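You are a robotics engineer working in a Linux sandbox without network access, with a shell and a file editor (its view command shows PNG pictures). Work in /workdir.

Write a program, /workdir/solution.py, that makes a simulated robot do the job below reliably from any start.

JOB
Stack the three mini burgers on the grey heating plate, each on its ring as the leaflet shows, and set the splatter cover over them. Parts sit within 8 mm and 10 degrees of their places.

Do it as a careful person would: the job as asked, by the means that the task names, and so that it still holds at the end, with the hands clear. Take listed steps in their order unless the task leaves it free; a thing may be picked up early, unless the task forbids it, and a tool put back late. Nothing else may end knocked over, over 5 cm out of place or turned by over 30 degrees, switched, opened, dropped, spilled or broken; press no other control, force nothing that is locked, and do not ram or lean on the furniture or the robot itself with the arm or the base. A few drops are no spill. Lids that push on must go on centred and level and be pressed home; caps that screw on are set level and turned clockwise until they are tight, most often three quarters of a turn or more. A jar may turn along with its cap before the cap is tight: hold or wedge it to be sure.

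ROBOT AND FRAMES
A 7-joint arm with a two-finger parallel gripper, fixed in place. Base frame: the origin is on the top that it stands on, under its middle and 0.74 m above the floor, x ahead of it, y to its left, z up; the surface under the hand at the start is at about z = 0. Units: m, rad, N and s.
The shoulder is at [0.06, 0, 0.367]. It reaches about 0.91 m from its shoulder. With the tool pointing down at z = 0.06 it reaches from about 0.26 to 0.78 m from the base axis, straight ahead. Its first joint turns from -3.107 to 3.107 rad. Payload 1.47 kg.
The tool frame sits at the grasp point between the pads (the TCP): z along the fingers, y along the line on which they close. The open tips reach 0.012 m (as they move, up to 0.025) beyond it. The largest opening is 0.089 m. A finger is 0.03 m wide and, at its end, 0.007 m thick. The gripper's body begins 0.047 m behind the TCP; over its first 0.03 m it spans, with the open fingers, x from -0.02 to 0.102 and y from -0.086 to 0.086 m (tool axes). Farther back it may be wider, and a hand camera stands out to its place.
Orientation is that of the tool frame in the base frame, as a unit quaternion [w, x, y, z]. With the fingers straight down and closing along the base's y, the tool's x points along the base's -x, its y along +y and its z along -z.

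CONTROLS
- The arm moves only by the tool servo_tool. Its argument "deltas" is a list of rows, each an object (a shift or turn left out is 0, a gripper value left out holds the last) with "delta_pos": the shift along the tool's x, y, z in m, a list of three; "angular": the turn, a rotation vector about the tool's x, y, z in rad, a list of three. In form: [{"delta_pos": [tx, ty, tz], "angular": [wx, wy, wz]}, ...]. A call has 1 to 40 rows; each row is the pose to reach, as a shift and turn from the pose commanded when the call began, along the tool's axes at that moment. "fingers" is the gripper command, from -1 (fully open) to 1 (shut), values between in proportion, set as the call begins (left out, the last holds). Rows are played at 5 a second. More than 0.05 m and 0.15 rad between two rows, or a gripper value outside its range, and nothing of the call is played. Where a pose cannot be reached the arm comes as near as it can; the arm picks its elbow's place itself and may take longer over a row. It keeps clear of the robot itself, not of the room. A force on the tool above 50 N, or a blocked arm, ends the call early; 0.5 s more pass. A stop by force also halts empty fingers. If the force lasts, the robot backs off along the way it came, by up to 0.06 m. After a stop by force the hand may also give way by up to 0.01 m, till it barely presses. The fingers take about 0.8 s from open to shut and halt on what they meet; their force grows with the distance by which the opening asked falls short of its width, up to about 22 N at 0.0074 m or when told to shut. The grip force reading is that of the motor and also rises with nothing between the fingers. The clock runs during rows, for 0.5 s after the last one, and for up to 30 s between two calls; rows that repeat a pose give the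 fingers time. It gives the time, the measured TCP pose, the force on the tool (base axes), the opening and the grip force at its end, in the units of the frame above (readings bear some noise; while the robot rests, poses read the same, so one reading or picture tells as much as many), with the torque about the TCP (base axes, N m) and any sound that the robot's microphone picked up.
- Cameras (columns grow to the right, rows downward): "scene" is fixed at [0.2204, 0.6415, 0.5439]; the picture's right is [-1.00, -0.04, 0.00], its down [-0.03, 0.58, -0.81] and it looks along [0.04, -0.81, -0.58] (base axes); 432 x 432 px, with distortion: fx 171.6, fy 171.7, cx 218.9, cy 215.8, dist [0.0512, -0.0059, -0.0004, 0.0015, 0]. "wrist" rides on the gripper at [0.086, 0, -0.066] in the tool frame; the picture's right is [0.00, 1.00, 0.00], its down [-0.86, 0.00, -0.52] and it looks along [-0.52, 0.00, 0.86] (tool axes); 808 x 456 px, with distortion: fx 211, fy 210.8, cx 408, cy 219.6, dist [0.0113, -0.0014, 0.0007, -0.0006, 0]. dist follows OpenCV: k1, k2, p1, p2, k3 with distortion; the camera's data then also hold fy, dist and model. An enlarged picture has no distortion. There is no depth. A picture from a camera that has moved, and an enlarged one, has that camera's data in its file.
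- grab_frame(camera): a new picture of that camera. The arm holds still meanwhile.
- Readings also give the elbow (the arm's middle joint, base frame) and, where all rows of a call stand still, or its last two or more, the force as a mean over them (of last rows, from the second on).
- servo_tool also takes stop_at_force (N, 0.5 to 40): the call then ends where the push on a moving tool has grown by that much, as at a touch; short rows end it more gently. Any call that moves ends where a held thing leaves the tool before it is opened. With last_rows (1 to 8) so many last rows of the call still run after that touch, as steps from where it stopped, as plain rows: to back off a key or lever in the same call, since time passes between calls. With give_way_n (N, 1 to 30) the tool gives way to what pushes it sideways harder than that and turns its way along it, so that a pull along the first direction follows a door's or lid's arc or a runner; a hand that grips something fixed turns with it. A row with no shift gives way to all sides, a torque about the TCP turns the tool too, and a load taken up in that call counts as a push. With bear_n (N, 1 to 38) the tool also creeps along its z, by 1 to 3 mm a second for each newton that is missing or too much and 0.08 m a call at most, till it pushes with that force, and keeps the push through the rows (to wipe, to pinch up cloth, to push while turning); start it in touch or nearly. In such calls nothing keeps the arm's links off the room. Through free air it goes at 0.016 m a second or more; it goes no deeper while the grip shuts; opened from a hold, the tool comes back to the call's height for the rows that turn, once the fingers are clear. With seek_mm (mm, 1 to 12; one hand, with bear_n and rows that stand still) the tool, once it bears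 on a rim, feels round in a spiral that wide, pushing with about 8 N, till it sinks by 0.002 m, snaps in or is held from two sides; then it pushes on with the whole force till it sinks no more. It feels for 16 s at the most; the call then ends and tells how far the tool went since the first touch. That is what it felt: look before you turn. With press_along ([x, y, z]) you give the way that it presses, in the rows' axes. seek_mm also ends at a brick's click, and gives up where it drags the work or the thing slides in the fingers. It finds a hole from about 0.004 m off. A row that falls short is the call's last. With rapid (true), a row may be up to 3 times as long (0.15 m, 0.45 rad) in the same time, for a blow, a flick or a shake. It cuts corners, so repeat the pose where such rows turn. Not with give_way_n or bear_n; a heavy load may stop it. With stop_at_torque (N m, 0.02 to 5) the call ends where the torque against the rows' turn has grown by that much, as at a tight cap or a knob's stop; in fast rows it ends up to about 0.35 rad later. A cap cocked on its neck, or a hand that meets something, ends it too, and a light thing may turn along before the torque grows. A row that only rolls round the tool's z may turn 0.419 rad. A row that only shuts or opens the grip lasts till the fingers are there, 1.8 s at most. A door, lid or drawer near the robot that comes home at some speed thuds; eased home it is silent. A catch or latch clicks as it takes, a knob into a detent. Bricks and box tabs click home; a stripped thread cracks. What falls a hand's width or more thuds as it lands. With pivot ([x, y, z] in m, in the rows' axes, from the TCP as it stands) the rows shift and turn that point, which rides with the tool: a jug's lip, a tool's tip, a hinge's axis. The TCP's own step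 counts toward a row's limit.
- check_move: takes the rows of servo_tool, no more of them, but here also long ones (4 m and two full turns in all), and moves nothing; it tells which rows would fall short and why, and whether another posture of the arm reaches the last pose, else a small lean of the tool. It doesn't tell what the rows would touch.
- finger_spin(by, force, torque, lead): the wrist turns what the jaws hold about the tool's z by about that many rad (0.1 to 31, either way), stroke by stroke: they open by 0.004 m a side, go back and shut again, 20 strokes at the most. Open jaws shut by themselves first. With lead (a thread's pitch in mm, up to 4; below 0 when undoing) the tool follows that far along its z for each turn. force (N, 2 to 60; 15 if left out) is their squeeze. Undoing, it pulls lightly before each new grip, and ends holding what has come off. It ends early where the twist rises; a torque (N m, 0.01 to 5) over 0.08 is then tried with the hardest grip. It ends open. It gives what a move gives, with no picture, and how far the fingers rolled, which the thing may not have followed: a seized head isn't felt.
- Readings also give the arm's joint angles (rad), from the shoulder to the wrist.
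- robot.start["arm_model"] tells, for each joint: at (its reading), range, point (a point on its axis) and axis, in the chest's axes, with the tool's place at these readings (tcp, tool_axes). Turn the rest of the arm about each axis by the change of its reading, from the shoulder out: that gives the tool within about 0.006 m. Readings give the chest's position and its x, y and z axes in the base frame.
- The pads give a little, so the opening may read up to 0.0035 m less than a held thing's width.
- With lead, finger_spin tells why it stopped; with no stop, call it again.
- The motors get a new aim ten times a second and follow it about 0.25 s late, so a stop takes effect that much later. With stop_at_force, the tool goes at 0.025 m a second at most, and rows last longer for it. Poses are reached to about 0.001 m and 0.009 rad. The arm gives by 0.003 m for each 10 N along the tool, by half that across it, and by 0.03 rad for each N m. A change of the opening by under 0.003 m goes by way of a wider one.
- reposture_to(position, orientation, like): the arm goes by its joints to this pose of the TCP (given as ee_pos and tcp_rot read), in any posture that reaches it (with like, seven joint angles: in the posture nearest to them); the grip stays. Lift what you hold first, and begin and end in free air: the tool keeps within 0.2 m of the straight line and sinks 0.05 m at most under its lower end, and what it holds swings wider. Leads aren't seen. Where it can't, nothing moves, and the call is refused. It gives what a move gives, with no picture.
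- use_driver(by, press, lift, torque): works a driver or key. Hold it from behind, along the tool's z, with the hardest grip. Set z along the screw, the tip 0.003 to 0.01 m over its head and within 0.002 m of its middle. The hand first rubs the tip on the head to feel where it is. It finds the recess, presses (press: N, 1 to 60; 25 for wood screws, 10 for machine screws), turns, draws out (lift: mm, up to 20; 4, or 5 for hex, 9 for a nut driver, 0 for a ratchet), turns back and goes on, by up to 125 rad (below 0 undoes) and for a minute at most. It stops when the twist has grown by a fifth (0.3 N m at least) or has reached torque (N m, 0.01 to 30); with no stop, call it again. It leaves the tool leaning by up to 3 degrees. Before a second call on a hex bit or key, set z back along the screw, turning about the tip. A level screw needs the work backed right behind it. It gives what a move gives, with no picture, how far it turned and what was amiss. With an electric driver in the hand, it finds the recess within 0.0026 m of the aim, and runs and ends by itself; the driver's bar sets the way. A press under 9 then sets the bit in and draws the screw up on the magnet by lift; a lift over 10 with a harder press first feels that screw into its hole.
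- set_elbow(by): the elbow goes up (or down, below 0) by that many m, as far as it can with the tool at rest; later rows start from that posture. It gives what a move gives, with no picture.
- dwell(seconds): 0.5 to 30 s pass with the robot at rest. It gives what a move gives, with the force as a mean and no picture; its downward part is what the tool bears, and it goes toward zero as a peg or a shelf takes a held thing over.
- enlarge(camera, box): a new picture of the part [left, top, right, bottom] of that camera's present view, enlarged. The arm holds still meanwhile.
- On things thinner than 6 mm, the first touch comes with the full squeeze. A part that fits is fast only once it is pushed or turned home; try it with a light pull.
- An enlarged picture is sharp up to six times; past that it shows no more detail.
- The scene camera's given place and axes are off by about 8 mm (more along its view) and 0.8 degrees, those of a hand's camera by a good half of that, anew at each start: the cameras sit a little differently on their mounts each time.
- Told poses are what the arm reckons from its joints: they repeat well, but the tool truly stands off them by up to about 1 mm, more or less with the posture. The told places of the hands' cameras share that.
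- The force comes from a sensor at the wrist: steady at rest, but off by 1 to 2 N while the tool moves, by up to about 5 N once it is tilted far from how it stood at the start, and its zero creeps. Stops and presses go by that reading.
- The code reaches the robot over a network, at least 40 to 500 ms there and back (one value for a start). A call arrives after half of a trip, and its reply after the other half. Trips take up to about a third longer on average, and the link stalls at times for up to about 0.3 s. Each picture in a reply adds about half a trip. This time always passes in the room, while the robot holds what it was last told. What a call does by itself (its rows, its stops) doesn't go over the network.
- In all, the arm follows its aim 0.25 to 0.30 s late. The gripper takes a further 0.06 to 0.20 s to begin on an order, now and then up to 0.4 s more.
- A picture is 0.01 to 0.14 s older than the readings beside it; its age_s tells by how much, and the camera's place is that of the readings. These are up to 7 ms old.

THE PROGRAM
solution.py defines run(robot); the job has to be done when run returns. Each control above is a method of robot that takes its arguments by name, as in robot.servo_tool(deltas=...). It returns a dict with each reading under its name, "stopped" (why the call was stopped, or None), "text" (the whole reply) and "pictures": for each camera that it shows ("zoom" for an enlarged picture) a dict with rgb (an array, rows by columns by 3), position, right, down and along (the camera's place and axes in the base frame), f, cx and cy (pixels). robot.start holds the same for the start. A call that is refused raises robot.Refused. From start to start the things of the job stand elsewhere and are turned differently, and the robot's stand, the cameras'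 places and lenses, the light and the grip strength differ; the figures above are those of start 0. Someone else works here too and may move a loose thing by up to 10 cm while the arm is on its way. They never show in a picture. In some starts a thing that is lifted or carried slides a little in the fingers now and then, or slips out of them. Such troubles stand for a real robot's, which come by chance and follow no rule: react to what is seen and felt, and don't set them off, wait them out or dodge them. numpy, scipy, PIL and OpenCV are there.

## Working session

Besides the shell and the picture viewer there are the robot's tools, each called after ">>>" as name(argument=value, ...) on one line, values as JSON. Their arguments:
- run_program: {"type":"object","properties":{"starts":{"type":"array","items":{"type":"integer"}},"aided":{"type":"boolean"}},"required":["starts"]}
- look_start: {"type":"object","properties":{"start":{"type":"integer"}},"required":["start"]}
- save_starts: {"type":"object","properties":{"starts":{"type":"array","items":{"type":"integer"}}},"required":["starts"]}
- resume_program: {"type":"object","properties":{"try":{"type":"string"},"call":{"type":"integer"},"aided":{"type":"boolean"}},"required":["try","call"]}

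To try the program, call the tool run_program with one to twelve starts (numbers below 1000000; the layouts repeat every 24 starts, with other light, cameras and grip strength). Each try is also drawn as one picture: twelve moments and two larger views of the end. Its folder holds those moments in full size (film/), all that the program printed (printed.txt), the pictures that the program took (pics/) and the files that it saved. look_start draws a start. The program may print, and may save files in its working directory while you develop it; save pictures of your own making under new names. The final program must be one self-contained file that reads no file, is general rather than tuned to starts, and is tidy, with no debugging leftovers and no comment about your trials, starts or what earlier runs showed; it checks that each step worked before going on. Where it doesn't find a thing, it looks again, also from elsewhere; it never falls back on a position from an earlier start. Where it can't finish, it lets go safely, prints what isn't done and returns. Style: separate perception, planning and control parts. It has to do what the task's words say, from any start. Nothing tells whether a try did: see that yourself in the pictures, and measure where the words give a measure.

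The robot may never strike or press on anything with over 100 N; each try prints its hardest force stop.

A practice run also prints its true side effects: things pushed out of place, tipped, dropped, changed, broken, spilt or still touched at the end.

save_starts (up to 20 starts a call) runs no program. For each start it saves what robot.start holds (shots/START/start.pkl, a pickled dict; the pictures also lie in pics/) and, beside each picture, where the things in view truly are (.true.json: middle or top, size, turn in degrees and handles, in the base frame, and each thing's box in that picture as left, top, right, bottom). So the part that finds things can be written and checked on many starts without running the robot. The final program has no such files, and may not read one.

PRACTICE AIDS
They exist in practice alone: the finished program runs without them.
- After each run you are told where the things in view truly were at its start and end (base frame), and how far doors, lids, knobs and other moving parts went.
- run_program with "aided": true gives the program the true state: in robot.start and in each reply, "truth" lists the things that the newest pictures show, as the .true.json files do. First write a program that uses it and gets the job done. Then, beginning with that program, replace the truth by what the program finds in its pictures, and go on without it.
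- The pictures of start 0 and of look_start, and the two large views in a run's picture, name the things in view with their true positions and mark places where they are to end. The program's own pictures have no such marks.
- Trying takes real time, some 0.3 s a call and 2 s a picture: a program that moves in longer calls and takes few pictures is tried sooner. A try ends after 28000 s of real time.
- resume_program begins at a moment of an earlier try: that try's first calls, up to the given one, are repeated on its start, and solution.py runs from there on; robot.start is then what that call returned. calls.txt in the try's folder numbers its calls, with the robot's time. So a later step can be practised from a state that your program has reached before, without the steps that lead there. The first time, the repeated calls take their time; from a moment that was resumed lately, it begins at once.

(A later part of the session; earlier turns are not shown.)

>>> run_program(starts=[208,232,212,213,214,215,216,217,218,219,220,221], aided=true)

```text
start 208: the program ran to its end; ended at 712 s after 441 calls; force stops 0; side effects: none; picture: runs/028_start208/film.png
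truly, at the start (base frame, m): heating plate middle [0.242, 0.061, 0.007], turned -93.0 degrees; mini bun base middle [0.269, 0.56, 0.008], turned -75.0 degrees; mini patty middle [0.533, -0.425, 0.006], turned 137.0 degrees; cheddar square middle [0.414, -0.358, 0.02], turned -90.0 degrees; tomato slice middle [0.288, -0.334, 0.015], turned 146.0 degrees; mini bun top middle [0.511, 0.294, 0.012], turned 106.0 degrees; mini bun base middle [0.226, 0.093, 0.014], turned 132.0 degrees; mini patty middle [0.237, -0.039, 0.012], turned 77.0 degrees; cheddar square middle [0.414, -0.27, 0.02], turned -90.0 degrees; mini patty middle [0.111, -0.405, 0.006], turned 13.0 degrees; mini bun top middle [0.221, 0.366, 0.022], turned -122.0 degrees; mini bun base middle [0.168, 0.497, 0.018], turned 121.0 degrees; chicken fillet middle [0.203, -0.258, 0.018], turned -112.0 degrees; onion ring middle [0.507, -0.257, 0.006], turned -50.0 degrees; cheddar square middle [0.414, -0.182, 0.02], turned -90.0 degrees; mini bun top middle [0.428, 0.442, 0.012], turned -107.0 degrees
truly, at the end (base frame, m): heating plate middle [0.242, 0.061, 0.007], turned -93.0 degrees; mini bun base middle [0.238, -0.025, 0.014], turned -150.0 degrees; mini patty middle [0.242, 0.06, 0.044], turned -149.0 degrees; cheddar square middle [0.237, -0.026, 0.051], turned -93.0 degrees; mini bun top middle [0.243, 0.06, 0.062], turned 177.0 degrees; mini bun base middle [0.244, 0.061, 0.014], turned 143.0 degrees; mini patty middle [0.243, 0.06, 0.028], turned 179.0 degrees; cheddar square middle [0.248, 0.147, 0.036], turned 87.0 degrees; mini patty middle [0.248, 0.146, 0.028], turned 145.0 degrees; mini bun top middle [0.248, 0.146, 0.059], turned -170.0 degrees; mini bun base middle [0.249,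 0.147, 0.014], turned 91.0 degrees; chicken fillet middle [0.238, -0.026, 0.029], turned -71.0 degrees; onion ring middle [0.237, -0.026, 0.043], turned 23.0 degrees; cheddar square middle [0.243, 0.06, 0.036], turned -5.0 degrees; mini bun top middle [0.237, -0.026, 0.065], turned -95.0 degrees; splatter cover middle [0.244, 0.06, 0.057], turned -93.0 degrees
Done: the three burgers are stacked and covered.

start 232: the program ran to its end; ended at 854 s after 529 calls; force stops 0; side effects: none; picture: runs/028_start232/film.png
truly, at the start (base frame, m): heating plate middle [0.242, 0.061, 0.007], turned -93.0 degrees; mini bun base middle [0.269, 0.56, 0.008], turned -75.0 degrees; mini patty middle [0.533, -0.425, 0.006], turned 137.0 degrees; cheddar square middle [0.414, -0.358, 0.02], turned -90.0 degrees; tomato slice middle [0.288, -0.334, 0.015], turned 146.0 degrees; mini bun top middle [0.511, 0.294, 0.012], turned 106.0 degrees; mini bun base middle [0.226, 0.093, 0.014], turned 132.0 degrees; mini patty middle [0.237, -0.039, 0.012], turned 77.0 degrees; cheddar square middle [0.414, -0.27, 0.02], turned -90.0 degrees; mini patty middle [0.11, -0.405, 0.006], turned 13.0 degrees; mini bun top middle [0.221, 0.366, 0.022], turned -122.0 degrees; mini bun base middle [0.169, 0.496, 0.018], turned 121.0 degrees; chicken fillet middle [0.203, -0.258, 0.018], turned -112.0 degrees; onion ring middle [0.507, -0.257, 0.006], turned -50.0 degrees; cheddar square middle [0.414, -0.182, 0.02], turned -90.0 degrees; mini bun top middle [0.428, 0.442, 0.012], turned -107.0 degrees
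truly, at the end (base frame, m): heating plate middle [0.242, 0.061, 0.007], turned -93.0 degrees; mini bun base middle [0.239, -0.025, 0.014], turned -152.0 degrees; mini patty middle [0.243, 0.061, 0.044], turned -166.0 degrees; cheddar square middle [0.237, -0.025, 0.051], turned -4.0 degrees; mini bun top middle [0.242, 0.061, 0.062], turned 103.0 degrees; mini bun base middle [0.244, 0.061, 0.014], turned 158.0 degrees; mini patty middle [0.244, 0.06, 0.028], turned -106.0 degrees; cheddar square middle [0.248, 0.146, 0.036], turned -6.0 degrees; mini patty middle [0.248, 0.146, 0.028], turned 115.0 degrees; mini bun top middle [0.248, 0.146, 0.059], turned -169.0 degrees; mini bun base middle [0.248, 0.147, 0.014], turned 58.0 degrees; chicken fillet middle [0.239, -0.024, 0.029], turned -57.0 degrees; cheddar square middle [0.243, 0.06, 0.036], turned -4.0 degrees; mini bun top middle [0.237, -0.025, 0.065], turned -95.0 degrees; splatter cover middle [0.244, 0.06, 0.057], turned -94.0 degrees; leaflet middle [0.665, 0.03, 0.133], turned -93.0 degrees
Trouble: the hand does not get where it should.
Trouble: the hand does not get where it should.
Done: the three burgers are stacked and covered.

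start 212: the program ran to its end; ended at 1187 s after 677 calls; force stops 33, the hardest at 63 N; side effects: none; picture: runs/028_start212/film.png
truly, at the start (base frame, m): heating plate middle [0.285, 0.257, 0.007], turned -91.0 degrees; mini bun base middle [0.294, 0.349, 0.014], turned 51.0 degrees; mini patty middle [0.203, -0.137, 0.016], turned 105.0 degrees; cheddar square middle [0.414, -0.158, 0.02], turned -90.0 degrees; tomato slice middle [0.293, -0.063, 0.015], turned 62.0 degrees; mini bun top middle [0.238, 0.603, 0.022], turned 53.0 degrees; mini bun base middle [0.223, 0.461, 0.018], turned -95.0 degrees; mini patty middle [0.123, -0.225, 0.006], turned -74.0 degrees; cheddar square middle [0.414, -0.07, 0.02], turned -90.0 degrees; mini patty middle [0.243, 0.05, 0.016], turned -22.0 degrees; mini bun top middle [0.46, 0.544, 0.012], turned 92.0 degrees; mini bun base middle [0.257, 0.782, 0.008], turned -148.0 degrees; chicken fillet middle [0.13, 0.272, 0.008], turned 153.0 degrees; onion ring middle [0.332, -0.186, 0.016], turned 39.0 degrees; cheddar square middle [0.414, 0.018, 0.02], turned -90.0 degrees; mini bun top middle [0.538, 0.649, 0.012], turned -164.0 degrees
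truly, at the end (base frame, m): heating plate middle [0.285, 0.257, 0.007], turned -91.0 degrees; mini bun base middle [0.292, 0.344, 0.014], turned 92.0 degrees; mini patty middle [0.292, 0.345, 0.028], turned -170.0 degrees; cheddar square middle [0.286, 0.344, 0.036], turned -2.0 degrees; tomato slice middle [0.286, 0.343, 0.042], turned 136.0 degrees; mini bun top middle [0.238, 0.603, 0.022], turned 53.0 degrees; mini bun base middle [0.285, 0.257, 0.014], turned -125.0 degrees; mini patty middle [0.285, 0.258, 0.044], turned 60.0 degrees; cheddar square middle [0.147, 0.337, 0.002], turned 89.0 degrees; mini patty middle [0.285, 0.257, 0.028], turned 8.0 degrees; mini bun top middle [0.46, 0.544, 0.012], turned 92.0 degrees; mini bun base middle [0.283, 0.17, 0.014], turned -89.0 degrees; chicken fillet middle [0.284, 0.171, 0.029], turned 47.0 degrees; onion ring middle [0.283, 0.171, 0.043], turned 98.0 degrees; cheddar square middle [0.285, 0.259, 0.036], turned -92.0 degrees; mini bun top middle [0.538, 0.649, 0.012], turned -164.0 degrees
Trouble: the plate or a burger is not where it was.
Setting down failed: the plate or a burger is not where it was.
Trouble: the plate or a burger is not where it was.
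Setting down failed: the cheddar square is not in the hand.
Trouble: no part for the next step can be found or gripped.
Trouble: no part for the next step can be found or gripped.
Trouble: no part for the next step can be found or gripped.
Trouble: no part for the next step can be found or gripped.
Trouble: no part for the next step can be found or gripped.
Trouble: no part for the next step can be found or gripped.
Trouble: no part for the next step can be found or gripped.
Not done: burger 1 lacks bun top.
Not done: burger 2 lacks bun top.
Not done: burger 3 lacks cheddar square, bun top.
Not done: the cover is not in its place.

start 213: the program ran to its end; ended at 640 s after 359 calls; force stops 0; side effects: none; picture: runs/028_start213/film.png
truly, at the start (base frame, m): heating plate middle [0.273, -0.15, 0.007], turned -90.0 degrees; mini bun base middle [0.309, 0.366, 0.008], turned 173.0 degrees; mini patty middle [0.083, -0.401, 0.006], turned 50.0 degrees; cheddar square middle [0.414, -0.558, 0.02], turned -90.0 degrees; tomato slice middle [0.1, -0.209, 0.005], turned -35.0 degrees; mini bun top middle [0.251, -0.054, 0.02], turned -144.0 degrees; mini bun base middle [0.202, 0.225, 0.018], turned -55.0 degrees; mini patty middle [0.268, -0.437, 0.016], turned 5.0 degrees; cheddar square middle [0.414, -0.47, 0.02], turned -90.0 degrees; mini patty middle [0.511, -0.472, 0.006], turned 125.0 degrees; mini bun top middle [0.321, 0.122, 0.022], turned 6.0 degrees; mini bun base middle [0.481, 0.099, 0.008], turned -84.0 degrees; chicken fillet middle [0.262, -0.199, 0.014], turned 145.0 degrees; onion ring middle [0.276, -0.358, 0.016], turned 24.0 degrees; cheddar square middle [0.414, -0.382, 0.02], turned -90.0 degrees; mini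 bun top middle [0.467, 0.194, 0.012], turned 117.0 degrees
truly, at the end (base frame, m): heating plate middle [0.273, -0.15, 0.007], turned -90.0 degrees; mini bun base middle [0.273, -0.236, 0.014], turned 68.0 degrees; mini patty middle [0.273, -0.064, 0.028], turned 110.0 degrees; cheddar square middle [0.273, -0.237, 0.051], turned -90.0 degrees; mini bun top middle [0.273, -0.236, 0.065], turned 171.0 degrees; mini bun base middle [0.273, -0.15, 0.014], turned -148.0 degrees; mini patty middle [0.273, -0.15, 0.028], turned 64.0 degrees; cheddar square middle [0.272, -0.065, 0.036], turned -3.0 degrees; mini patty middle [0.273, -0.15, 0.044], turned 125.0 degrees; mini bun top middle [0.275, -0.065, 0.059], turned 21.0 degrees; mini bun base middle [0.273, -0.065, 0.014], turned -130.0 degrees; chicken fillet middle [0.273, -0.236, 0.029], turned 131.0 degrees; onion ring middle [0.273, -0.236, 0.043], turned 39.0 degrees; cheddar square middle [0.273, -0.15, 0.036], turned 0.0 degrees; mini bun top middle [0.273, -0.151, 0.062], turned 87.0 degrees; splatter cover middle [0.274, -0.151, 0.057], turned -90.0 degrees
Done: the three burgers are stacked and covered.

start 214: the program ran to its end; ended at 708 s after 447 calls; force stops 0; side effects: none; picture: runs/028_start214/film.png
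truly, at the start (base frame, m): heating plate middle [0.288, 0.156, 0.007], turned -85.0 degrees; mini bun base middle [0.16, 0.065, 0.008], turned 107.0 degrees; mini patty middle [0.2, -0.037, 0.016], turned -118.0 degrees; cheddar square middle [0.414, -0.258, 0.02], turned -90.0 degrees; tomato slice middle [0.551, -0.105, 0.005], turned -95.0 degrees; mini bun top middle [0.3, 0.268, 0.02], turned -113.0 degrees; mini bun base middle [0.147, 0.648, 0.018], turned 91.0 degrees; mini patty middle [0.057, -0.263, 0.006], turned -101.0 degrees; cheddar square middle [0.414, -0.17, 0.02], turned -90.0 degrees; mini patty middle [0.139, -0.352, 0.006], turned -170.0 degrees; mini bun top middle [0.141, 0.43, 0.022], turned -132.0 degrees; mini bun base middle [0.414, 0.539, 0.008], turned 37.0 degrees; chicken fillet middle [0.236, -0.199, 0.018], turned -13.0 degrees; onion ring middle [0.331, -0.089, 0.016], turned 161.0 degrees; cheddar square middle [0.414, -0.082, 0.02], turned -90.0 degrees; mini bun top middle [0.288, 0.42, 0.018], turned 70.0 degrees
truly, at the end (base frame, m): heating plate middle [0.288, 0.156, 0.007], turned -85.0 degrees; mini bun base middle [0.295, 0.07, 0.014], turned 172.0 degrees; mini patty middle [0.288, 0.156, 0.028], turned -22.0 degrees; mini bun top middle [0.28, 0.242, 0.059], turned -166.0 degrees; mini bun base middle [0.288, 0.156, 0.014], turned 21.0 degrees; mini patty middle [0.287, 0.155, 0.044], turned 49.0 degrees; cheddar square middle [0.28, 0.242, 0.036], turned 93.0 degrees; mini patty middle [0.279, 0.241, 0.028], turned -31.0 degrees; mini bun top middle [0.296, 0.07, 0.065], turned 75.0 degrees; mini bun base middle [0.28, 0.241, 0.014], turned 27.0 degrees; chicken fillet middle [0.295, 0.07, 0.029], turned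 38.0 degrees; cheddar square middle [0.288, 0.156, 0.036], turned 6.0 degrees; mini bun top middle [0.288, 0.156, 0.062], turned 117.0 degrees; splatter cover middle [0.288, 0.155, 0.057], turned -85.0 degrees; leaflet middle [0.632, 0.222, 0.133], turned -95.0 degrees
Trouble: the patty is not in the hand.
Trouble: the patty is not in the hand.
Trouble: the patty is not where it was.
Trouble: the bun top is not in the hand.
Done: the three burgers are stacked and covered.

start 215: the program ran to its end; ended at 733 s after 436 calls; force stops 0; side effects: none; picture: runs/028_start215/film.png
truly, at the start (base frame, m): heating plate middle [0.238, 0.155, 0.007], turned -98.0 degrees; mini bun base middle [0.262, 0.187, 0.014], turned -160.0 degrees; mini patty middle [0.115, -0.32, 0.006], turned 99.0 degrees; cheddar square middle [0.414, -0.258, 0.02], turned -90.0 degrees; tomato slice middle [0.33, -0.228, 0.015], turned 149.0 degrees; mini bun top middle [0.295, 0.635, 0.018], turned 129.0 degrees; mini bun base middle [0.42, 0.46, 0.008], turned -65.0 degrees; mini patty middle [0.297, -0.362, 0.006], turned 129.0 degrees; cheddar square middle [0.414, -0.17, 0.02], turned -90.0 degrees; mini patty middle [0.208, -0.099, 0.016], turned -122.0 degrees; mini bun top middle [0.48, 0.365, 0.012], turned 147.0 degrees; mini bun base middle [0.16, 0.425, 0.018], turned 32.0 degrees; chicken fillet middle [0.314, -0.059, 0.018], turned 44.0 degrees; onion ring middle [0.493, -0.225, 0.006], turned -1.0 degrees; cheddar square middle [0.414, -0.082, 0.02], turned -90.0 degrees; mini bun top middle [0.15, 0.583, 0.022], turned -76.0 degrees
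truly, at the end (base frame, m): heating plate middle [0.238, 0.155, 0.007], turned -98.0 degrees; mini bun base middle [0.238, 0.154, 0.014], turned -123.0 degrees; mini patty middle [0.252, 0.238, 0.028], turned -122.0 degrees; cheddar square middle [0.226, 0.07, 0.051], turned 82.0 degrees; mini bun top middle [0.225, 0.069, 0.065], turned 138.0 degrees; mini bun base middle [0.226, 0.069, 0.014], turned -82.0 degrees; mini patty middle [0.238, 0.153, 0.044], turned -138.0 degrees; cheddar square middle [0.251, 0.24, 0.036], turned 84.0 degrees; mini patty middle [0.239, 0.155, 0.028], turned -10.0 degrees; mini bun top middle [0.251, 0.24, 0.059], turned -53.0 degrees; mini bun base middle [0.253, 0.24, 0.014], turned -4.0 degrees; chicken fillet middle [0.226, 0.068, 0.029], turned 80.0 degrees; onion ring middle [0.226, 0.069, 0.043], turned 36.0 degrees; cheddar square middle [0.239, 0.156, 0.036], turned 82.0 degrees; mini bun top middle [0.238, 0.154, 0.062], turned -98.0 degrees; splatter cover middle [0.237, 0.155, 0.057], turned 82.0 degrees
Trouble: the bun top is not in the hand.
Trouble: no part for the next step can be found or gripped.
Done: the three burgers are stacked and covered.

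start 216: the program ran to its end; ended at 627 s after 358 calls; force stops 0; side effects: none; picture: runs/028_start216/film.png
truly, at the start (base frame, m): heating plate middle [0.273, -0.2, 0.007], turned -90.0 degrees; mini bun base middle [0.201, 0.058, 0.018], turned -53.0 degrees; mini patty middle [0.234, -0.513, 0.016], turned -97.0 degrees; cheddar square middle [0.414, -0.608, 0.02], turned -90.0 degrees; tomato slice middle [0.435, -0.699, 0.005], turned -73.0 degrees; mini bun top middle [0.406, 0.161, 0.017], turned 80.0 degrees; mini bun base middle [0.524, 0.268, 0.008], turned 62.0 degrees; mini patty middle [0.558, -0.449, 0.006], turned 68.0 degrees; cheddar square middle [0.414, -0.52, 0.02], turned -90.0 degrees; mini patty middle [0.276, -0.401, 0.016], turned -161.0 degrees; mini bun top middle [0.433, 0.026, 0.012], turned 93.0 degrees; mini bun base middle [0.185, 0.306, 0.015], turned 153.0 degrees; chicken fillet middle [0.178, -0.3, 0.008], turned -145.0 degrees; onion ring middle [0.32, -0.683, 0.006], turned -179.0 degrees; cheddar square middle [0.414, -0.432, 0.02], turned -90.0 degrees; mini bun top middle [0.292, 0.02, 0.02], turned 167.0 degrees
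truly, at the end (base frame, m): heating plate middle [0.273, -0.2, 0.007], turned -90.0 degrees; mini bun base middle [0.274, -0.114, 0.014], turned -159.0 degrees; mini patty middle [0.272, -0.114, 0.028], turned -67.0 degrees; cheddar square middle [0.273, -0.286, 0.051], turned -87.0 degrees; mini bun top middle [0.273, -0.287, 0.065], turned 18.0 degrees; mini bun base middle [0.273, -0.286, 0.014], turned -11.0 degrees; mini patty middle [0.273, -0.2, 0.044], turned 68.0 degrees; cheddar square middle [0.274, -0.114, 0.036], turned 0.0 degrees; mini patty middle [0.273, -0.2, 0.028], turned -146.0 degrees; mini bun top middle [0.273, -0.201, 0.062], turned 63.0 degrees; mini bun base middle [0.274, -0.2, 0.014], turned 121.0 degrees; chicken fillet middle [0.273, -0.285, 0.029], turned 169.0 degrees; cheddar square middle [0.273, -0.201, 0.036], turned -90.0 degrees; mini bun top middle [0.274, -0.114, 0.059], turned 30.0 degrees; splatter cover middle [0.274, -0.199, 0.057], turned -90.0 degrees; leaflet middle [0.643, -0.142, 0.133], turned -94.0 degrees
Trouble: the bun top is not in the hand.
Done: the three burgers are stacked and covered.

start 217: the program ran to its end; ended at 673 s after 437 calls; force stops 0; side effects: none; picture: runs/028_start217/film.png
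truly, at the start (base frame, m): heating plate middle [0.273, -0.2, 0.007], turned -90.0 degrees; mini bun base middle [0.311, 0.203, 0.018], turned 98.0 degrees; mini patty middle [0.59, -0.572, 0.006], turned -68.0 degrees; cheddar square middle [0.414, -0.608, 0.02], turned -90.0 degrees; tomato slice middle [0.301, -0.557, 0.015], turned -101.0 degrees; mini bun top middle [0.344, -0.001, 0.022], turned 135.0 degrees; mini bun base middle [0.475, 0.008, 0.008], turned -3.0 degrees; mini patty middle [0.245, -0.474, 0.016], turned -170.0 degrees; cheddar square middle [0.414, -0.52, 0.02], turned -90.0 degrees; mini patty middle [0.344, -0.738, 0.006], turned -101.0 degrees; mini bun top middle [0.44, 0.097, 0.012], turned -157.0 degrees; mini bun base middle [0.327, 0.336, 0.008], turned 24.0 degrees; chicken fillet middle [0.282, -0.197, 0.014], turned 6.0 degrees; onion ring middle [0.217, -0.391, 0.016], turned 173.0 degrees; cheddar square middle [0.414, -0.432, 0.02], turned -90.0 degrees; mini bun top middle [0.417, 0.197, 0.019], turned 22.0 degrees
truly, at the end (base frame, m): heating plate middle [0.25, -0.181, 0.007], turned -91.0 degrees; mini bun base middle [0.25, -0.182, 0.014], turned 24.0 degrees; mini patty middle [0.251, -0.096, 0.028], turned -39.0 degrees; cheddar square middle [0.249, -0.268, 0.051], turned -92.0 degrees; tomato slice middle [0.251, -0.095, 0.042], turned -72.0 degrees; mini bun top middle [0.251, -0.094, 0.059], turned 149.0 degrees; mini bun base middle [0.251, -0.096, 0.014], turned -34.0 degrees; mini patty middle [0.25, -0.181, 0.028], turned -156.0 degrees; cheddar square middle [0.251, -0.095, 0.036], turned -1.0 degrees; mini patty middle [0.249, -0.181, 0.044], turned 3.0 degrees; mini bun top middle [0.25, -0.18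, 0.062], turned 144.0 degrees; mini bun base middle [0.248, -0.267, 0.014], turned -67.0 degrees; chicken fillet middle [0.248, -0.266, 0.029], turned -70.0 degrees; cheddar square middle [0.25, -0.181, 0.036], turned -1.0 degrees; mini bun top middle [0.248, -0.267, 0.065], turned -56.0 degrees; splatter cover middle [0.25, -0.182, 0.057], turned -90.0 degrees
Trouble: the plate or a burger is not where it was.
Done: the three burgers are stacked and covered.

start 218: the program ran to its end; ended at 662 s after 428 calls; force stops 0; side effects: none; picture: runs/028_start218/film.png
truly, at the start (base frame, m): heating plate middle [0.236, -0.125, 0.007], turned -90.0 degrees; mini bun base middle [0.295, 0.051, 0.018], turned 162.0 degrees; mini patty middle [0.29, -0.584, 0.016], turned 87.0 degrees; cheddar square middle [0.452, -0.551, 0.02], turned -86.0 degrees; tomato slice middle [0.088, -0.269, 0.005], turned -18.0 degrees; mini bun top middle [0.22, 0.216, 0.022], turned 162.0 degrees; mini bun base middle [0.425, 0.056, 0.008], turned 67.0 degrees; mini patty middle [0.302, -0.418, 0.016], turned -79.0 degrees; cheddar square middle [0.445, -0.463, 0.02], turned -86.0 degrees; mini patty middle [0.235, -0.131, 0.012], turned 122.0 degrees; mini bun top middle [0.434, 0.155, 0.012], turned -151.0 degrees; mini bun base middle [0.49, 0.308, 0.008], turned -157.0 degrees; chicken fillet middle [0.258, -0.235, 0.014], turned 90.0 degrees; onion ring middle [0.064, -0.483, 0.006], turned -86.0 degrees; cheddar square middle [0.439, -0.375, 0.02], turned -86.0 degrees; mini bun top middle [0.213, 0.348, 0.018], turned 76.0 degrees
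truly, at the end (base frame, m): heating plate middle [0.236, -0.126, 0.007], turned -90.0 degrees; mini bun base middle [0.236, -0.04, 0.014], turned 102.0 degrees; mini patty middle [0.236, -0.125, 0.044], turned 147.0 degrees; cheddar square middle [0.236, -0.212, 0.051], turned -90.0 degrees; mini bun top middle [0.236, -0.039, 0.059], turned -89.0 degrees; mini bun base middle [0.237, -0.125, 0.014], turned -22.0 degrees; mini patty middle [0.236, -0.039, 0.028], turned -19.0 degrees; mini patty middle [0.237, -0.125, 0.028], turned 107.0 degrees; mini bun top middle [0.236, -0.125, 0.062], turned 175.0 degrees; mini bun base middle [0.236, -0.211, 0.014], turned 127.0 degrees; chicken fillet middle [0.236, -0.212, 0.029], turned 62.0 degrees; onion ring middle [0.235, -0.211, 0.043], turned -40.0 degrees; cheddar square middle [0.236, -0.125, 0.036], turned 2.0 degrees; mini bun top middle [0.236, -0.211, 0.065], turned -41.0 degrees; splatter cover middle [0.236, -0.128, 0.057], turned -90.0 degrees; leaflet middle [0.647, -0.103, 0.133], turned -87.0 degrees
Trouble: the bun top is not in the hand.
Done: the three burgers are stacked and covered.

start 219: the program ran to its end; ended at 588 s after 386 calls; force stops 0; side effects: none; picture: runs/028_start219/film.png
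truly, at the start (base frame, m): heating plate middle [0.275, 0.061, 0.007], turned -94.0 degrees; mini bun base middle [0.234, 0.286, 0.018], turned -90.0 degrees; mini patty middle [0.442, -0.446, 0.006], turned 70.0 degrees; cheddar square middle [0.414, -0.358, 0.02], turned -90.0 degrees; tomato slice middle [0.531, -0.373, 0.005], turned 64.0 degrees; mini bun top middle [0.467, 0.299, 0.012], turned -132.0 degrees; mini bun base middle [0.557, 0.425, 0.008], turned -82.0 degrees; mini patty middle [0.061, -0.27, 0.006], turned -156.0 degrees; cheddar square middle [0.414, -0.27, 0.02], turned -90.0 degrees; mini patty middle [0.191, -0.182, 0.014], turned 128.0 degrees; mini bun top middle [0.266, 0.061, 0.018], turned -79.0 degrees; mini bun base middle [0.241, 0.572, 0.008], turned 127.0 degrees; chicken fillet middle [0.55, -0.166, 0.008], turned -124.0 degrees; onion ring middle [0.316, -0.299, 0.016], turned 39.0 degrees; cheddar square middle [0.414, -0.182, 0.02], turned -90.0 degrees; mini bun top middle [0.362, 0.585, 0.012], turned 21.0 degrees
truly, at the end (base frame, m): heating plate middle [0.275, 0.061, 0.007], turned -94.0 degrees; mini bun base middle [0.28, 0.147, 0.014], turned -123.0 degrees; mini patty middle [0.274, 0.061, 0.044], turned 146.0 degrees; mini bun top middle [0.275, 0.061, 0.062], turned -106.0 degrees; mini bun base middle [0.276, 0.061, 0.014], turned -100.0 degrees; mini patty middle [0.28, 0.147, 0.028], turned -40.0 degrees; cheddar square middle [0.28, 0.148, 0.036], turned -5.0 degrees; mini patty middle [0.274, 0.061, 0.028], turned 156.0 degrees; mini bun top middle [0.28, 0.148, 0.059], turned -76.0 degrees; mini bun base middle [0.271, -0.025, 0.014], turned 50.0 degrees; chicken fillet middle [0.269, -0.024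, 0.029], turned -83.0 degrees; cheddar square middle [0.277, 0.062, 0.036], turned -4.0 degrees; mini bun top middle [0.269, -0.024, 0.065], turned -44.0 degrees; splatter cover middle [0.276, 0.061, 0.057], turned -94.0 degrees; leaflet middle [0.645, 0.109, 0.133], turned -90.0 degrees; bun board middle [0.308, 0.37, 0.005], turned -90.0 degrees
Trouble: the bun top is not in the hand.
Done: the three burgers are stacked and covered.

start 220: the program ran to its end; ended at 496 s after 350 calls; force stops 0; side effects: none; picture: runs/028_start220/film.png
truly, at the start (base frame, m): heating plate middle [0.289, -0.061, 0.007], turned -89.0 degrees; mini bun base middle [0.52, 0.214, 0.008], turned 59.0 degrees; mini patty middle [0.127, -0.238, 0.006], turned -171.0 degrees; cheddar square middle [0.414, -0.458, 0.02], turned -90.0 degrees; tomato slice middle [0.247, -0.501, 0.015], turned -96.0 degrees; mini bun top middle [0.428, 0.128, 0.012], turned -1.0 degrees; mini bun base middle [0.211, 0.452, 0.008], turned 77.0 degrees; mini patty middle [0.268, -0.042, 0.012], turned -62.0 degrees; cheddar square middle [0.414, -0.37, 0.02], turned -90.0 degrees; mini patty middle [0.353, -0.575, 0.006], turned 116.0 degrees; mini bun top middle [0.137, 0.298, 0.022], turned 133.0 degrees; mini bun base middle [0.351, 0.141, 0.008], turned -176.0 degrees; chicken fillet middle [0.491, -0.341, 0.008], turned -25.0 degrees; onion ring middle [0.208, -0.418, 0.016], turned -38.0 degrees; cheddar square middle [0.414, -0.282, 0.02], turned -90.0 degrees; mini bun top middle [0.295, 0.41, 0.02], turned 121.0 degrees
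truly, at the end (base frame, m): heating plate middle [0.289, -0.061, 0.007], turned -89.0 degrees; mini bun base middle [0.29, -0.062, 0.014], turned 46.0 degrees; mini patty middle [0.289, -0.06, 0.028], turned -110.0 degrees; cheddar square middle [0.292, -0.147, 0.051], turned 1.0 degrees; mini bun top middle [0.288, 0.024, 0.059], turned -44.0 degrees; mini bun base middle [0.291, -0.147, 0.014], turned -41.0 degrees; mini patty middle [0.287, 0.025, 0.028], turned -46.0 degrees; cheddar square middle [0.288, 0.025, 0.036], turned 2.0 degrees; mini patty middle [0.289, -0.062, 0.044], turned 162.0 degrees; mini bun top middle [0.29, -0.062, 0.062], turned 44.0 degrees; mini bun base middle [0.286, 0.025, 0.014], turned 125.0 degrees; chicken fillet middle [0.292, -0.148, 0.029], turned -54.0 degrees; onion ring middle [0.291, -0.148, 0.043], turned 8.0 degrees; cheddar square middle [0.29, -0.062, 0.036], turned 4.0 degrees; mini bun top middle [0.291, -0.147, 0.065], turned 49.0 degrees; splatter cover middle [0.29, -0.062, 0.057], turned 91.0 degrees
Done: the three burgers are stacked and covered.

start 221: the program ran to its end; ended at 517 s after 362 calls; force stops 0; side effects: none; picture: runs/028_start221/film.png
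truly, at the start (base frame, m): heating plate middle [0.276, -0.246, 0.007], turned -95.0 degrees; mini bun base middle [0.234, 0.028, 0.018], turned -13.0 degrees; mini patty middle [0.125, -0.608, 0.006], turned -173.0 degrees; cheddar square middle [0.414, -0.658, 0.02], turned -90.0 degrees; tomato slice middle [0.089, -0.514, 0.005], turned -165.0 degrees; mini bun top middle [0.3, -0.186, 0.018], turned 73.0 degrees; mini bun base middle [0.424, 0.219, 0.018], turned 163.0 degrees; mini patty middle [0.332, -0.572, 0.016], turned -123.0 degrees; cheddar square middle [0.414, -0.57, 0.02], turned -90.0 degrees; mini patty middle [0.318, -0.677, 0.016], turned -167.0 degrees; mini bun top middle [0.401, 0.076, 0.022], turned -99.0 degrees; mini bun base middle [0.473, -0.014, 0.008], turned 38.0 degrees; chicken fillet middle [0.244, -0.332, 0.016], turned -5.0 degrees; onion ring middle [0.519, -0.532, 0.006], turned -139.0 degrees; cheddar square middle [0.414, -0.482, 0.02], turned -90.0 degrees; mini bun top middle [0.346, 0.254, 0.018], turned 23.0 degrees
truly, at the end (base frame, m): heating plate middle [0.276, -0.246, 0.007], turned -95.0 degrees; mini bun base middle [0.283, -0.162, 0.014], turned -48.0 degrees; mini patty middle [0.282, -0.16, 0.028], turned -116.0 degrees; cheddar square middle [0.269, -0.331, 0.051], turned -95.0 degrees; tomato slice middle [0.284, -0.161, 0.042], turned -110.0 degrees; mini bun top middle [0.275, -0.246, 0.062], turned 128.0 degrees; mini bun base middle [0.27, -0.332, 0.014], turned 84.0 degrees; mini patty middle [0.276, -0.246, 0.028], turned -112.0 degrees; cheddar square middle [0.283, -0.161, 0.036], turned -6.0 degrees; mini patty middle [0.276, -0.245, 0.044], turned 159.0 degrees; mini bun top middle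 [0.283, -0.16, 0.059], turned -164.0 degrees; mini bun base middle [0.276, -0.246, 0.014], turned -60.0 degrees; chicken fillet middle [0.27, -0.332, 0.029], turned -81.0 degrees; cheddar square middle [0.277, -0.246, 0.036], turned -5.0 degrees; mini bun top middle [0.27, -0.332, 0.065], turned -112.0 degrees; splatter cover middle [0.277, -0.248, 0.057], turned -94.0 degrees
Done: the three burgers are stacked and covered.
```

```bash
cd /workdir; grep -n "STOP\|PRINT\|MOVE\|SURVEY\|place True" runs/028_start212/dev.txt | cut -c1-190 | head -90
```

```text
1:  40.2 SURVEY 15 plate at [0.2847 0.2572 0.0065] tilt 0 ERR [-0.3  0.2 -0.5] true tilt 0 yawerr 0.2 mount [ 0.0093  0.0007 -0.0047] [ 0.0023 -0.003  -0.0059]
2:  40.2 MOVE bun base [0.294 0.349 0.005] -> [0.286  0.3432 0.006 ]
13:  76.0 MOVE bun base [0.223 0.46  0.01 ] -> [0.2847 0.2572 0.006 ]
24: 101.8 MOVE bun base [ 0.256  0.782 -0.001] -> [0.2835 0.1712 0.006 ]
30: 128.7 #70 STOP servo_tool stopped in row 1: the held thing left the tool; the commanded pose is now the measured one None [-0.3, -0.2, 0.5]
36: 147.1 MOVE chicken fillet [0.13  0.275 0.   ] -> [0.2835 0.1712 0.022 ]
47: 175.1 MOVE patty [0.244 0.05  0.01 ] -> [0.2847 0.2572 0.022 ]
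58: 212.8 MOVE patty [ 0.203 -0.136  0.01 ] -> [0.286  0.3432 0.022 ]
69: 255.2 MOVE cheddar square [0.414 0.018 0.018] -> [0.2847 0.2572 0.034 ]
80: 288.2 MOVE onion ring [ 0.333 -0.187  0.01 ] -> [0.2835 0.1712 0.037 ]
91: 318.7 MOVE cheddar square [ 0.414 -0.069  0.018] -> [0.286  0.3432 0.034 ]
99: 348.0 #201 STOP servo_tool stopped in row 9: the force on the tool changed by as much as was asked; the commanded pose now lies on the row's line, as far along as the tool got None [-0.3
103: 350.8 MOVE cheddar square [0.291 0.34  0.034] -> [0.286  0.3432 0.034 ]
110: 368.8 place True patty [4.5 1.4] turn 0.000 sup 0.93 sight 0.62
111: 368.8 PRINT Trouble: the plate or a burger is not where it was.
113: 370.7 place True patty [4.4 1.3] turn 0.000 sup 0.93 sight 0.69
114: 370.7 PRINT Setting down failed: the plate or a burger is not where it was.
117: 441.5 #256 STOP reposture_to the force on the tool passed its limit at 50 N (the readings are from after the stop); the commanded pose is now the measured one None [-0.1, 4.1, 0.6]
118: 445.7 #259 STOP servo_tool stopped in row 3: the force on the tool passed its limit at 50 N (the readings are from after the stop); the commanded pose is now the measured one None [0.0,
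119: 448.2 #261 STOP servo_tool stopped in row 1: the force on the tool passed its limit at 52 N (the readings are from after the stop); the commanded pose is now the measured one None [-0.2
120: 450.7 #263 STOP reposture_to the force on the tool passed its limit at 50 N (the readings are from after the stop); the commanded pose is now the measured one None [-0.4, 3.8, 0.0]
121: 462.3 SURVEY 6 plate at [0.2846 0.2573 0.0065] tilt 0 ERR [-0.4  0.3 -0.5] true tilt 0 yawerr 0.2 mount [ 0.0093  0.0007 -0.0047] [ 0.0023 -0.003  -0.0059]
122: 462.3 MOVE cheddar square [ 0.415 -0.159  0.018] -> [0.2859 0.3433 0.034 ]
129: 493.6 place True patty [4.6 1.1] turn 0.000 sup 0.90 sight 0.62
130: 493.6 PRINT Trouble: the plate or a burger is not where it was.
131: 499.3 #291 STOP reposture_to the held thing left the tool; the commanded pose is now the measured one None [-0.3, 0.5, -0.2]
133: 507.3 PRINT Setting down failed: the cheddar square is not in the hand.
134: 565.5 #327 STOP reposture_to the force on the tool passed its limit at 50 N (the readings are from after the stop); the commanded pose is now the measured one None [-1.2, 2.7, -0.4]
135: 569.7 #330 STOP servo_tool stopped in row 3: the force on the tool passed its limit at 50 N (the readings are from after the stop); the commanded pose is now the measured one None [-0.3
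136: 572.3 #332 STOP servo_tool stopped in row 1: the force on the tool passed its limit at 63 N (the readings are from after the stop); the commanded pose is now the measured one None [0.0,
137: 573.7 #333 STOP servo_tool stopped in row 2: the force on the tool passed its limit at 53 N (the readings are from after the stop); the commanded pose is now the measured one None [-0.5
138: 584.7 SURVEY 6 plate at [0.2846 0.2573 0.0065] tilt 0 ERR [-0.4  0.3 -0.5] true tilt 0 yawerr 0.1 mount [ 0.0093  0.0007 -0.0047] [ 0.0023 -0.003  -0.0059]
139: 584.7 MOVE cheddar square [ 0.416 -0.156  0.018] -> [0.2859 0.3433 0.034 ]
149: 625.2 MOVE tomato slice [ 0.293 -0.064  0.01 ] -> [0.2859 0.3433 0.038 ]
160: 656.7 MOVE patty [ 0.125 -0.225 -0.   ] -> [0.2846 0.2573 0.038 ]
172: 695.9 PRINT Trouble: no part for the next step can be found or gripped.
173: 754.5 #434 STOP reposture_to the force on the tool passed its limit at 50 N (the readings are from after the stop); the commanded pose is now the measured one None [-0.3, 0.9, 0.1]
174: 759.6 #437 STOP servo_tool stopped in row 3: the force on the tool passed its limit at 50 N (the readings are from after the stop); the commanded pose is now the measured one None [-0.6
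175: 760.8 #438 STOP servo_tool stopped in row 1: the force on the tool passed its limit at 52 N (the readings are from after the stop); the commanded pose is now the measured one None [-1.0
176: 762.2 #439 STOP servo_tool stopped in row 2: the force on the tool passed its limit at 52 N (the readings are from after the stop); the commanded pose is now the measured one None [-0.4
177: 763.6 #440 STOP servo_tool stopped in row 2: the force on the tool passed its limit at 54 N (the readings are from after the stop); the commanded pose is now the measured one None [0.0,
178: 775.2 SURVEY 3 plate at [0.2844 0.2574 0.0065] tilt 0 ERR [-0.6  0.4 -0.5] true tilt 0 yawerr 0.1 mount [ 0.0093  0.0007 -0.0047] [ 0.0023 -0.003  -0.0059]
180: 775.2 PRINT Trouble: no part for the next step can be found or gripped.
181: 836.0 #479 STOP reposture_to the force on the tool passed its limit at 50 N (the readings are from after the stop); the commanded pose is now the measured one None [-0.3, 1.1, 0.1]
182: 840.3 #482 STOP servo_tool stopped in row 3: the force on the tool passed its limit at 50 N (the readings are from after the stop); the commanded pose is now the measured one None [-0.3
183: 842.7 #484 STOP servo_tool stopped in row 1: the force on the tool passed its limit at 54 N (the readings are from after the stop); the commanded pose is now the measured one None [-0.2
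184: 845.2 #486 STOP reposture_to the force on the tool passed its limit at 50 N (the readings are from after the stop); the commanded pose is now the measured one None [-1.5, 5.2, 0.1]
185: 857.7 SURVEY 3 plate at [0.2844 0.2574 0.0065] tilt 0 ERR [-0.6  0.4 -0.5] true tilt 0 yawerr 0.2 mount [ 0.0093  0.0007 -0.0047] [ 0.0023 -0.003  -0.0059]
187: 857.7 PRINT Trouble: no part for the next step can be found or gripped.
188: 921.0 #526 STOP reposture_to the force on the tool passed its limit at 50 N (the readings are from after the stop); the commanded pose is now the measured one None [-0.8, 3.8, 0.1]
189: 925.4 #529 STOP servo_tool stopped in row 3: the force on the tool passed its limit at 51 N (the readings are from after the stop); the commanded pose is now the measured one None [-0.7
190: 926.8 #530 STOP servo_tool stopped in row 2: the force on the tool passed its limit at 53 N (the readings are from after the stop); the commanded pose is now the measured one None [-0.1
191: 928.2 #531 STOP servo_tool stopped in row 2: the force on the tool passed its limit at 54 N (the readings are from after the stop); the commanded pose is now the measured one None [-0.1
192: 929.4 #532 STOP servo_tool stopped in row 1: the force on the tool passed its limit at 54 N (the readings are from after the stop); the commanded pose is now the measured one None [-0.1
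193: 939.0 SURVEY 3 plate at [0.2846 0.2574 0.0065] tilt 0 ERR [-0.4  0.4 -0.5] true tilt 0 yawerr 0.2 mount [ 0.0093  0.0007 -0.0047] [ 0.0023 -0.003  -0.0059]
195: 939.0 PRINT Trouble: no part for the next step can be found or gripped.
196:1003.6 #574 STOP servo_tool stopped in row 3: the force on the tool passed its limit at 50 N (the readings are from after the stop); the commanded pose is now the measured one None [-0.7
197:1006.0 #576 STOP servo_tool stopped in row 1: the force on the tool passed its limit at 54 N (the readings are from after the stop); the commanded pose is now the measured one None [-0.6
198:1008.5 #578 STOP reposture_to the force on the tool passed its limit at 50 N (the readings are from after the stop); the commanded pose is now the measured one None [-2.8, 3.1, 1.3]
199:1019.3 SURVEY 3 plate at [0.2847 0.2573 0.0065] tilt 0 ERR [-0.3  0.3 -0.5] true tilt 0 yawerr 0.1 mount [ 0.0093  0.0007 -0.0047] [ 0.0023 -0.003  -0.0059]
201:1019.3 PRINT Trouble: no part for the next step can be found or gripped.
202:1080.0 #617 STOP reposture_to the force on the tool passed its limit at 50 N (the readings are from after the stop); the commanded pose is now the measured one None [-1.0, 3.4, 0.3]
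203:1084.2 #620 STOP servo_tool stopped in row 3: the force on the tool passed its limit at 50 N (the readings are from after the stop); the commanded pose is now the measured one None [-0.8
204:1086.6 #622 STOP servo_tool stopped in row 1: the force on the tool passed its limit at 54 N (the readings are from after the stop); the commanded pose is now the measured one None [-0.7
205:1088.0 #623 STOP servo_tool stopped in row 2: the force on the tool passed its limit at 50 N (the readings are from after the stop); the commanded pose is now the measured one None [-0.9
206:1099.1 SURVEY 3 plate at [0.2845 0.2575 0.0065] tilt 0 ERR [-0.5  0.5 -0.5] true tilt 0 yawerr 0.1 mount [ 0.0093  0.0007 -0.0047] [ 0.0023 -0.003  -0.0059]
208:1099.1 PRINT Trouble: no part for the next step can be found or gripped.
209:1163.6 #662 STOP reposture_to the force on the tool passed its limit at 50 N (the readings are from after the stop); the commanded pose is now the measured one None [-0.4, 2.1, -0.2]
210:1168.0 #665 STOP servo_tool stopped in row 3: the force on the tool passed its limit at 50 N (the readings are from after the stop); the commanded pose is now the measured one None [-0.5
211:1170.4 #667 STOP servo_tool stopped in row 1: the force on the tool passed its limit at 52 N (the readings are from after the stop); the commanded pose is now the measured one None [-0.7
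212:1171.8 #668 STOP servo_tool stopped in row 2: the force on the tool passed its limit at 52 N (the readings are from after the stop); the commanded pose is now the measured one None [-0.3
213:1181.9 SURVEY 3 plate at [0.2845 0.2576 0.0065] tilt 0 ERR [-0.5  0.6 -0.5] true tilt 0 yawerr 0.1 mount [ 0.0093  0.0007 -0.0047] [ 0.0023 -0.003  -0.0059]
215:1181.9 PRINT Trouble: no part for the next step can be found or gripped.
216:1187.1 PRINT Not done: burger 1 lacks bun top.
217:1187.1 PRINT Not done: burger 2 lacks bun top.
218:1187.1 PRINT Not done: burger 3 lacks cheddar square, bun top.
219:1187.1 PRINT Not done: the cover is not in its place.
```

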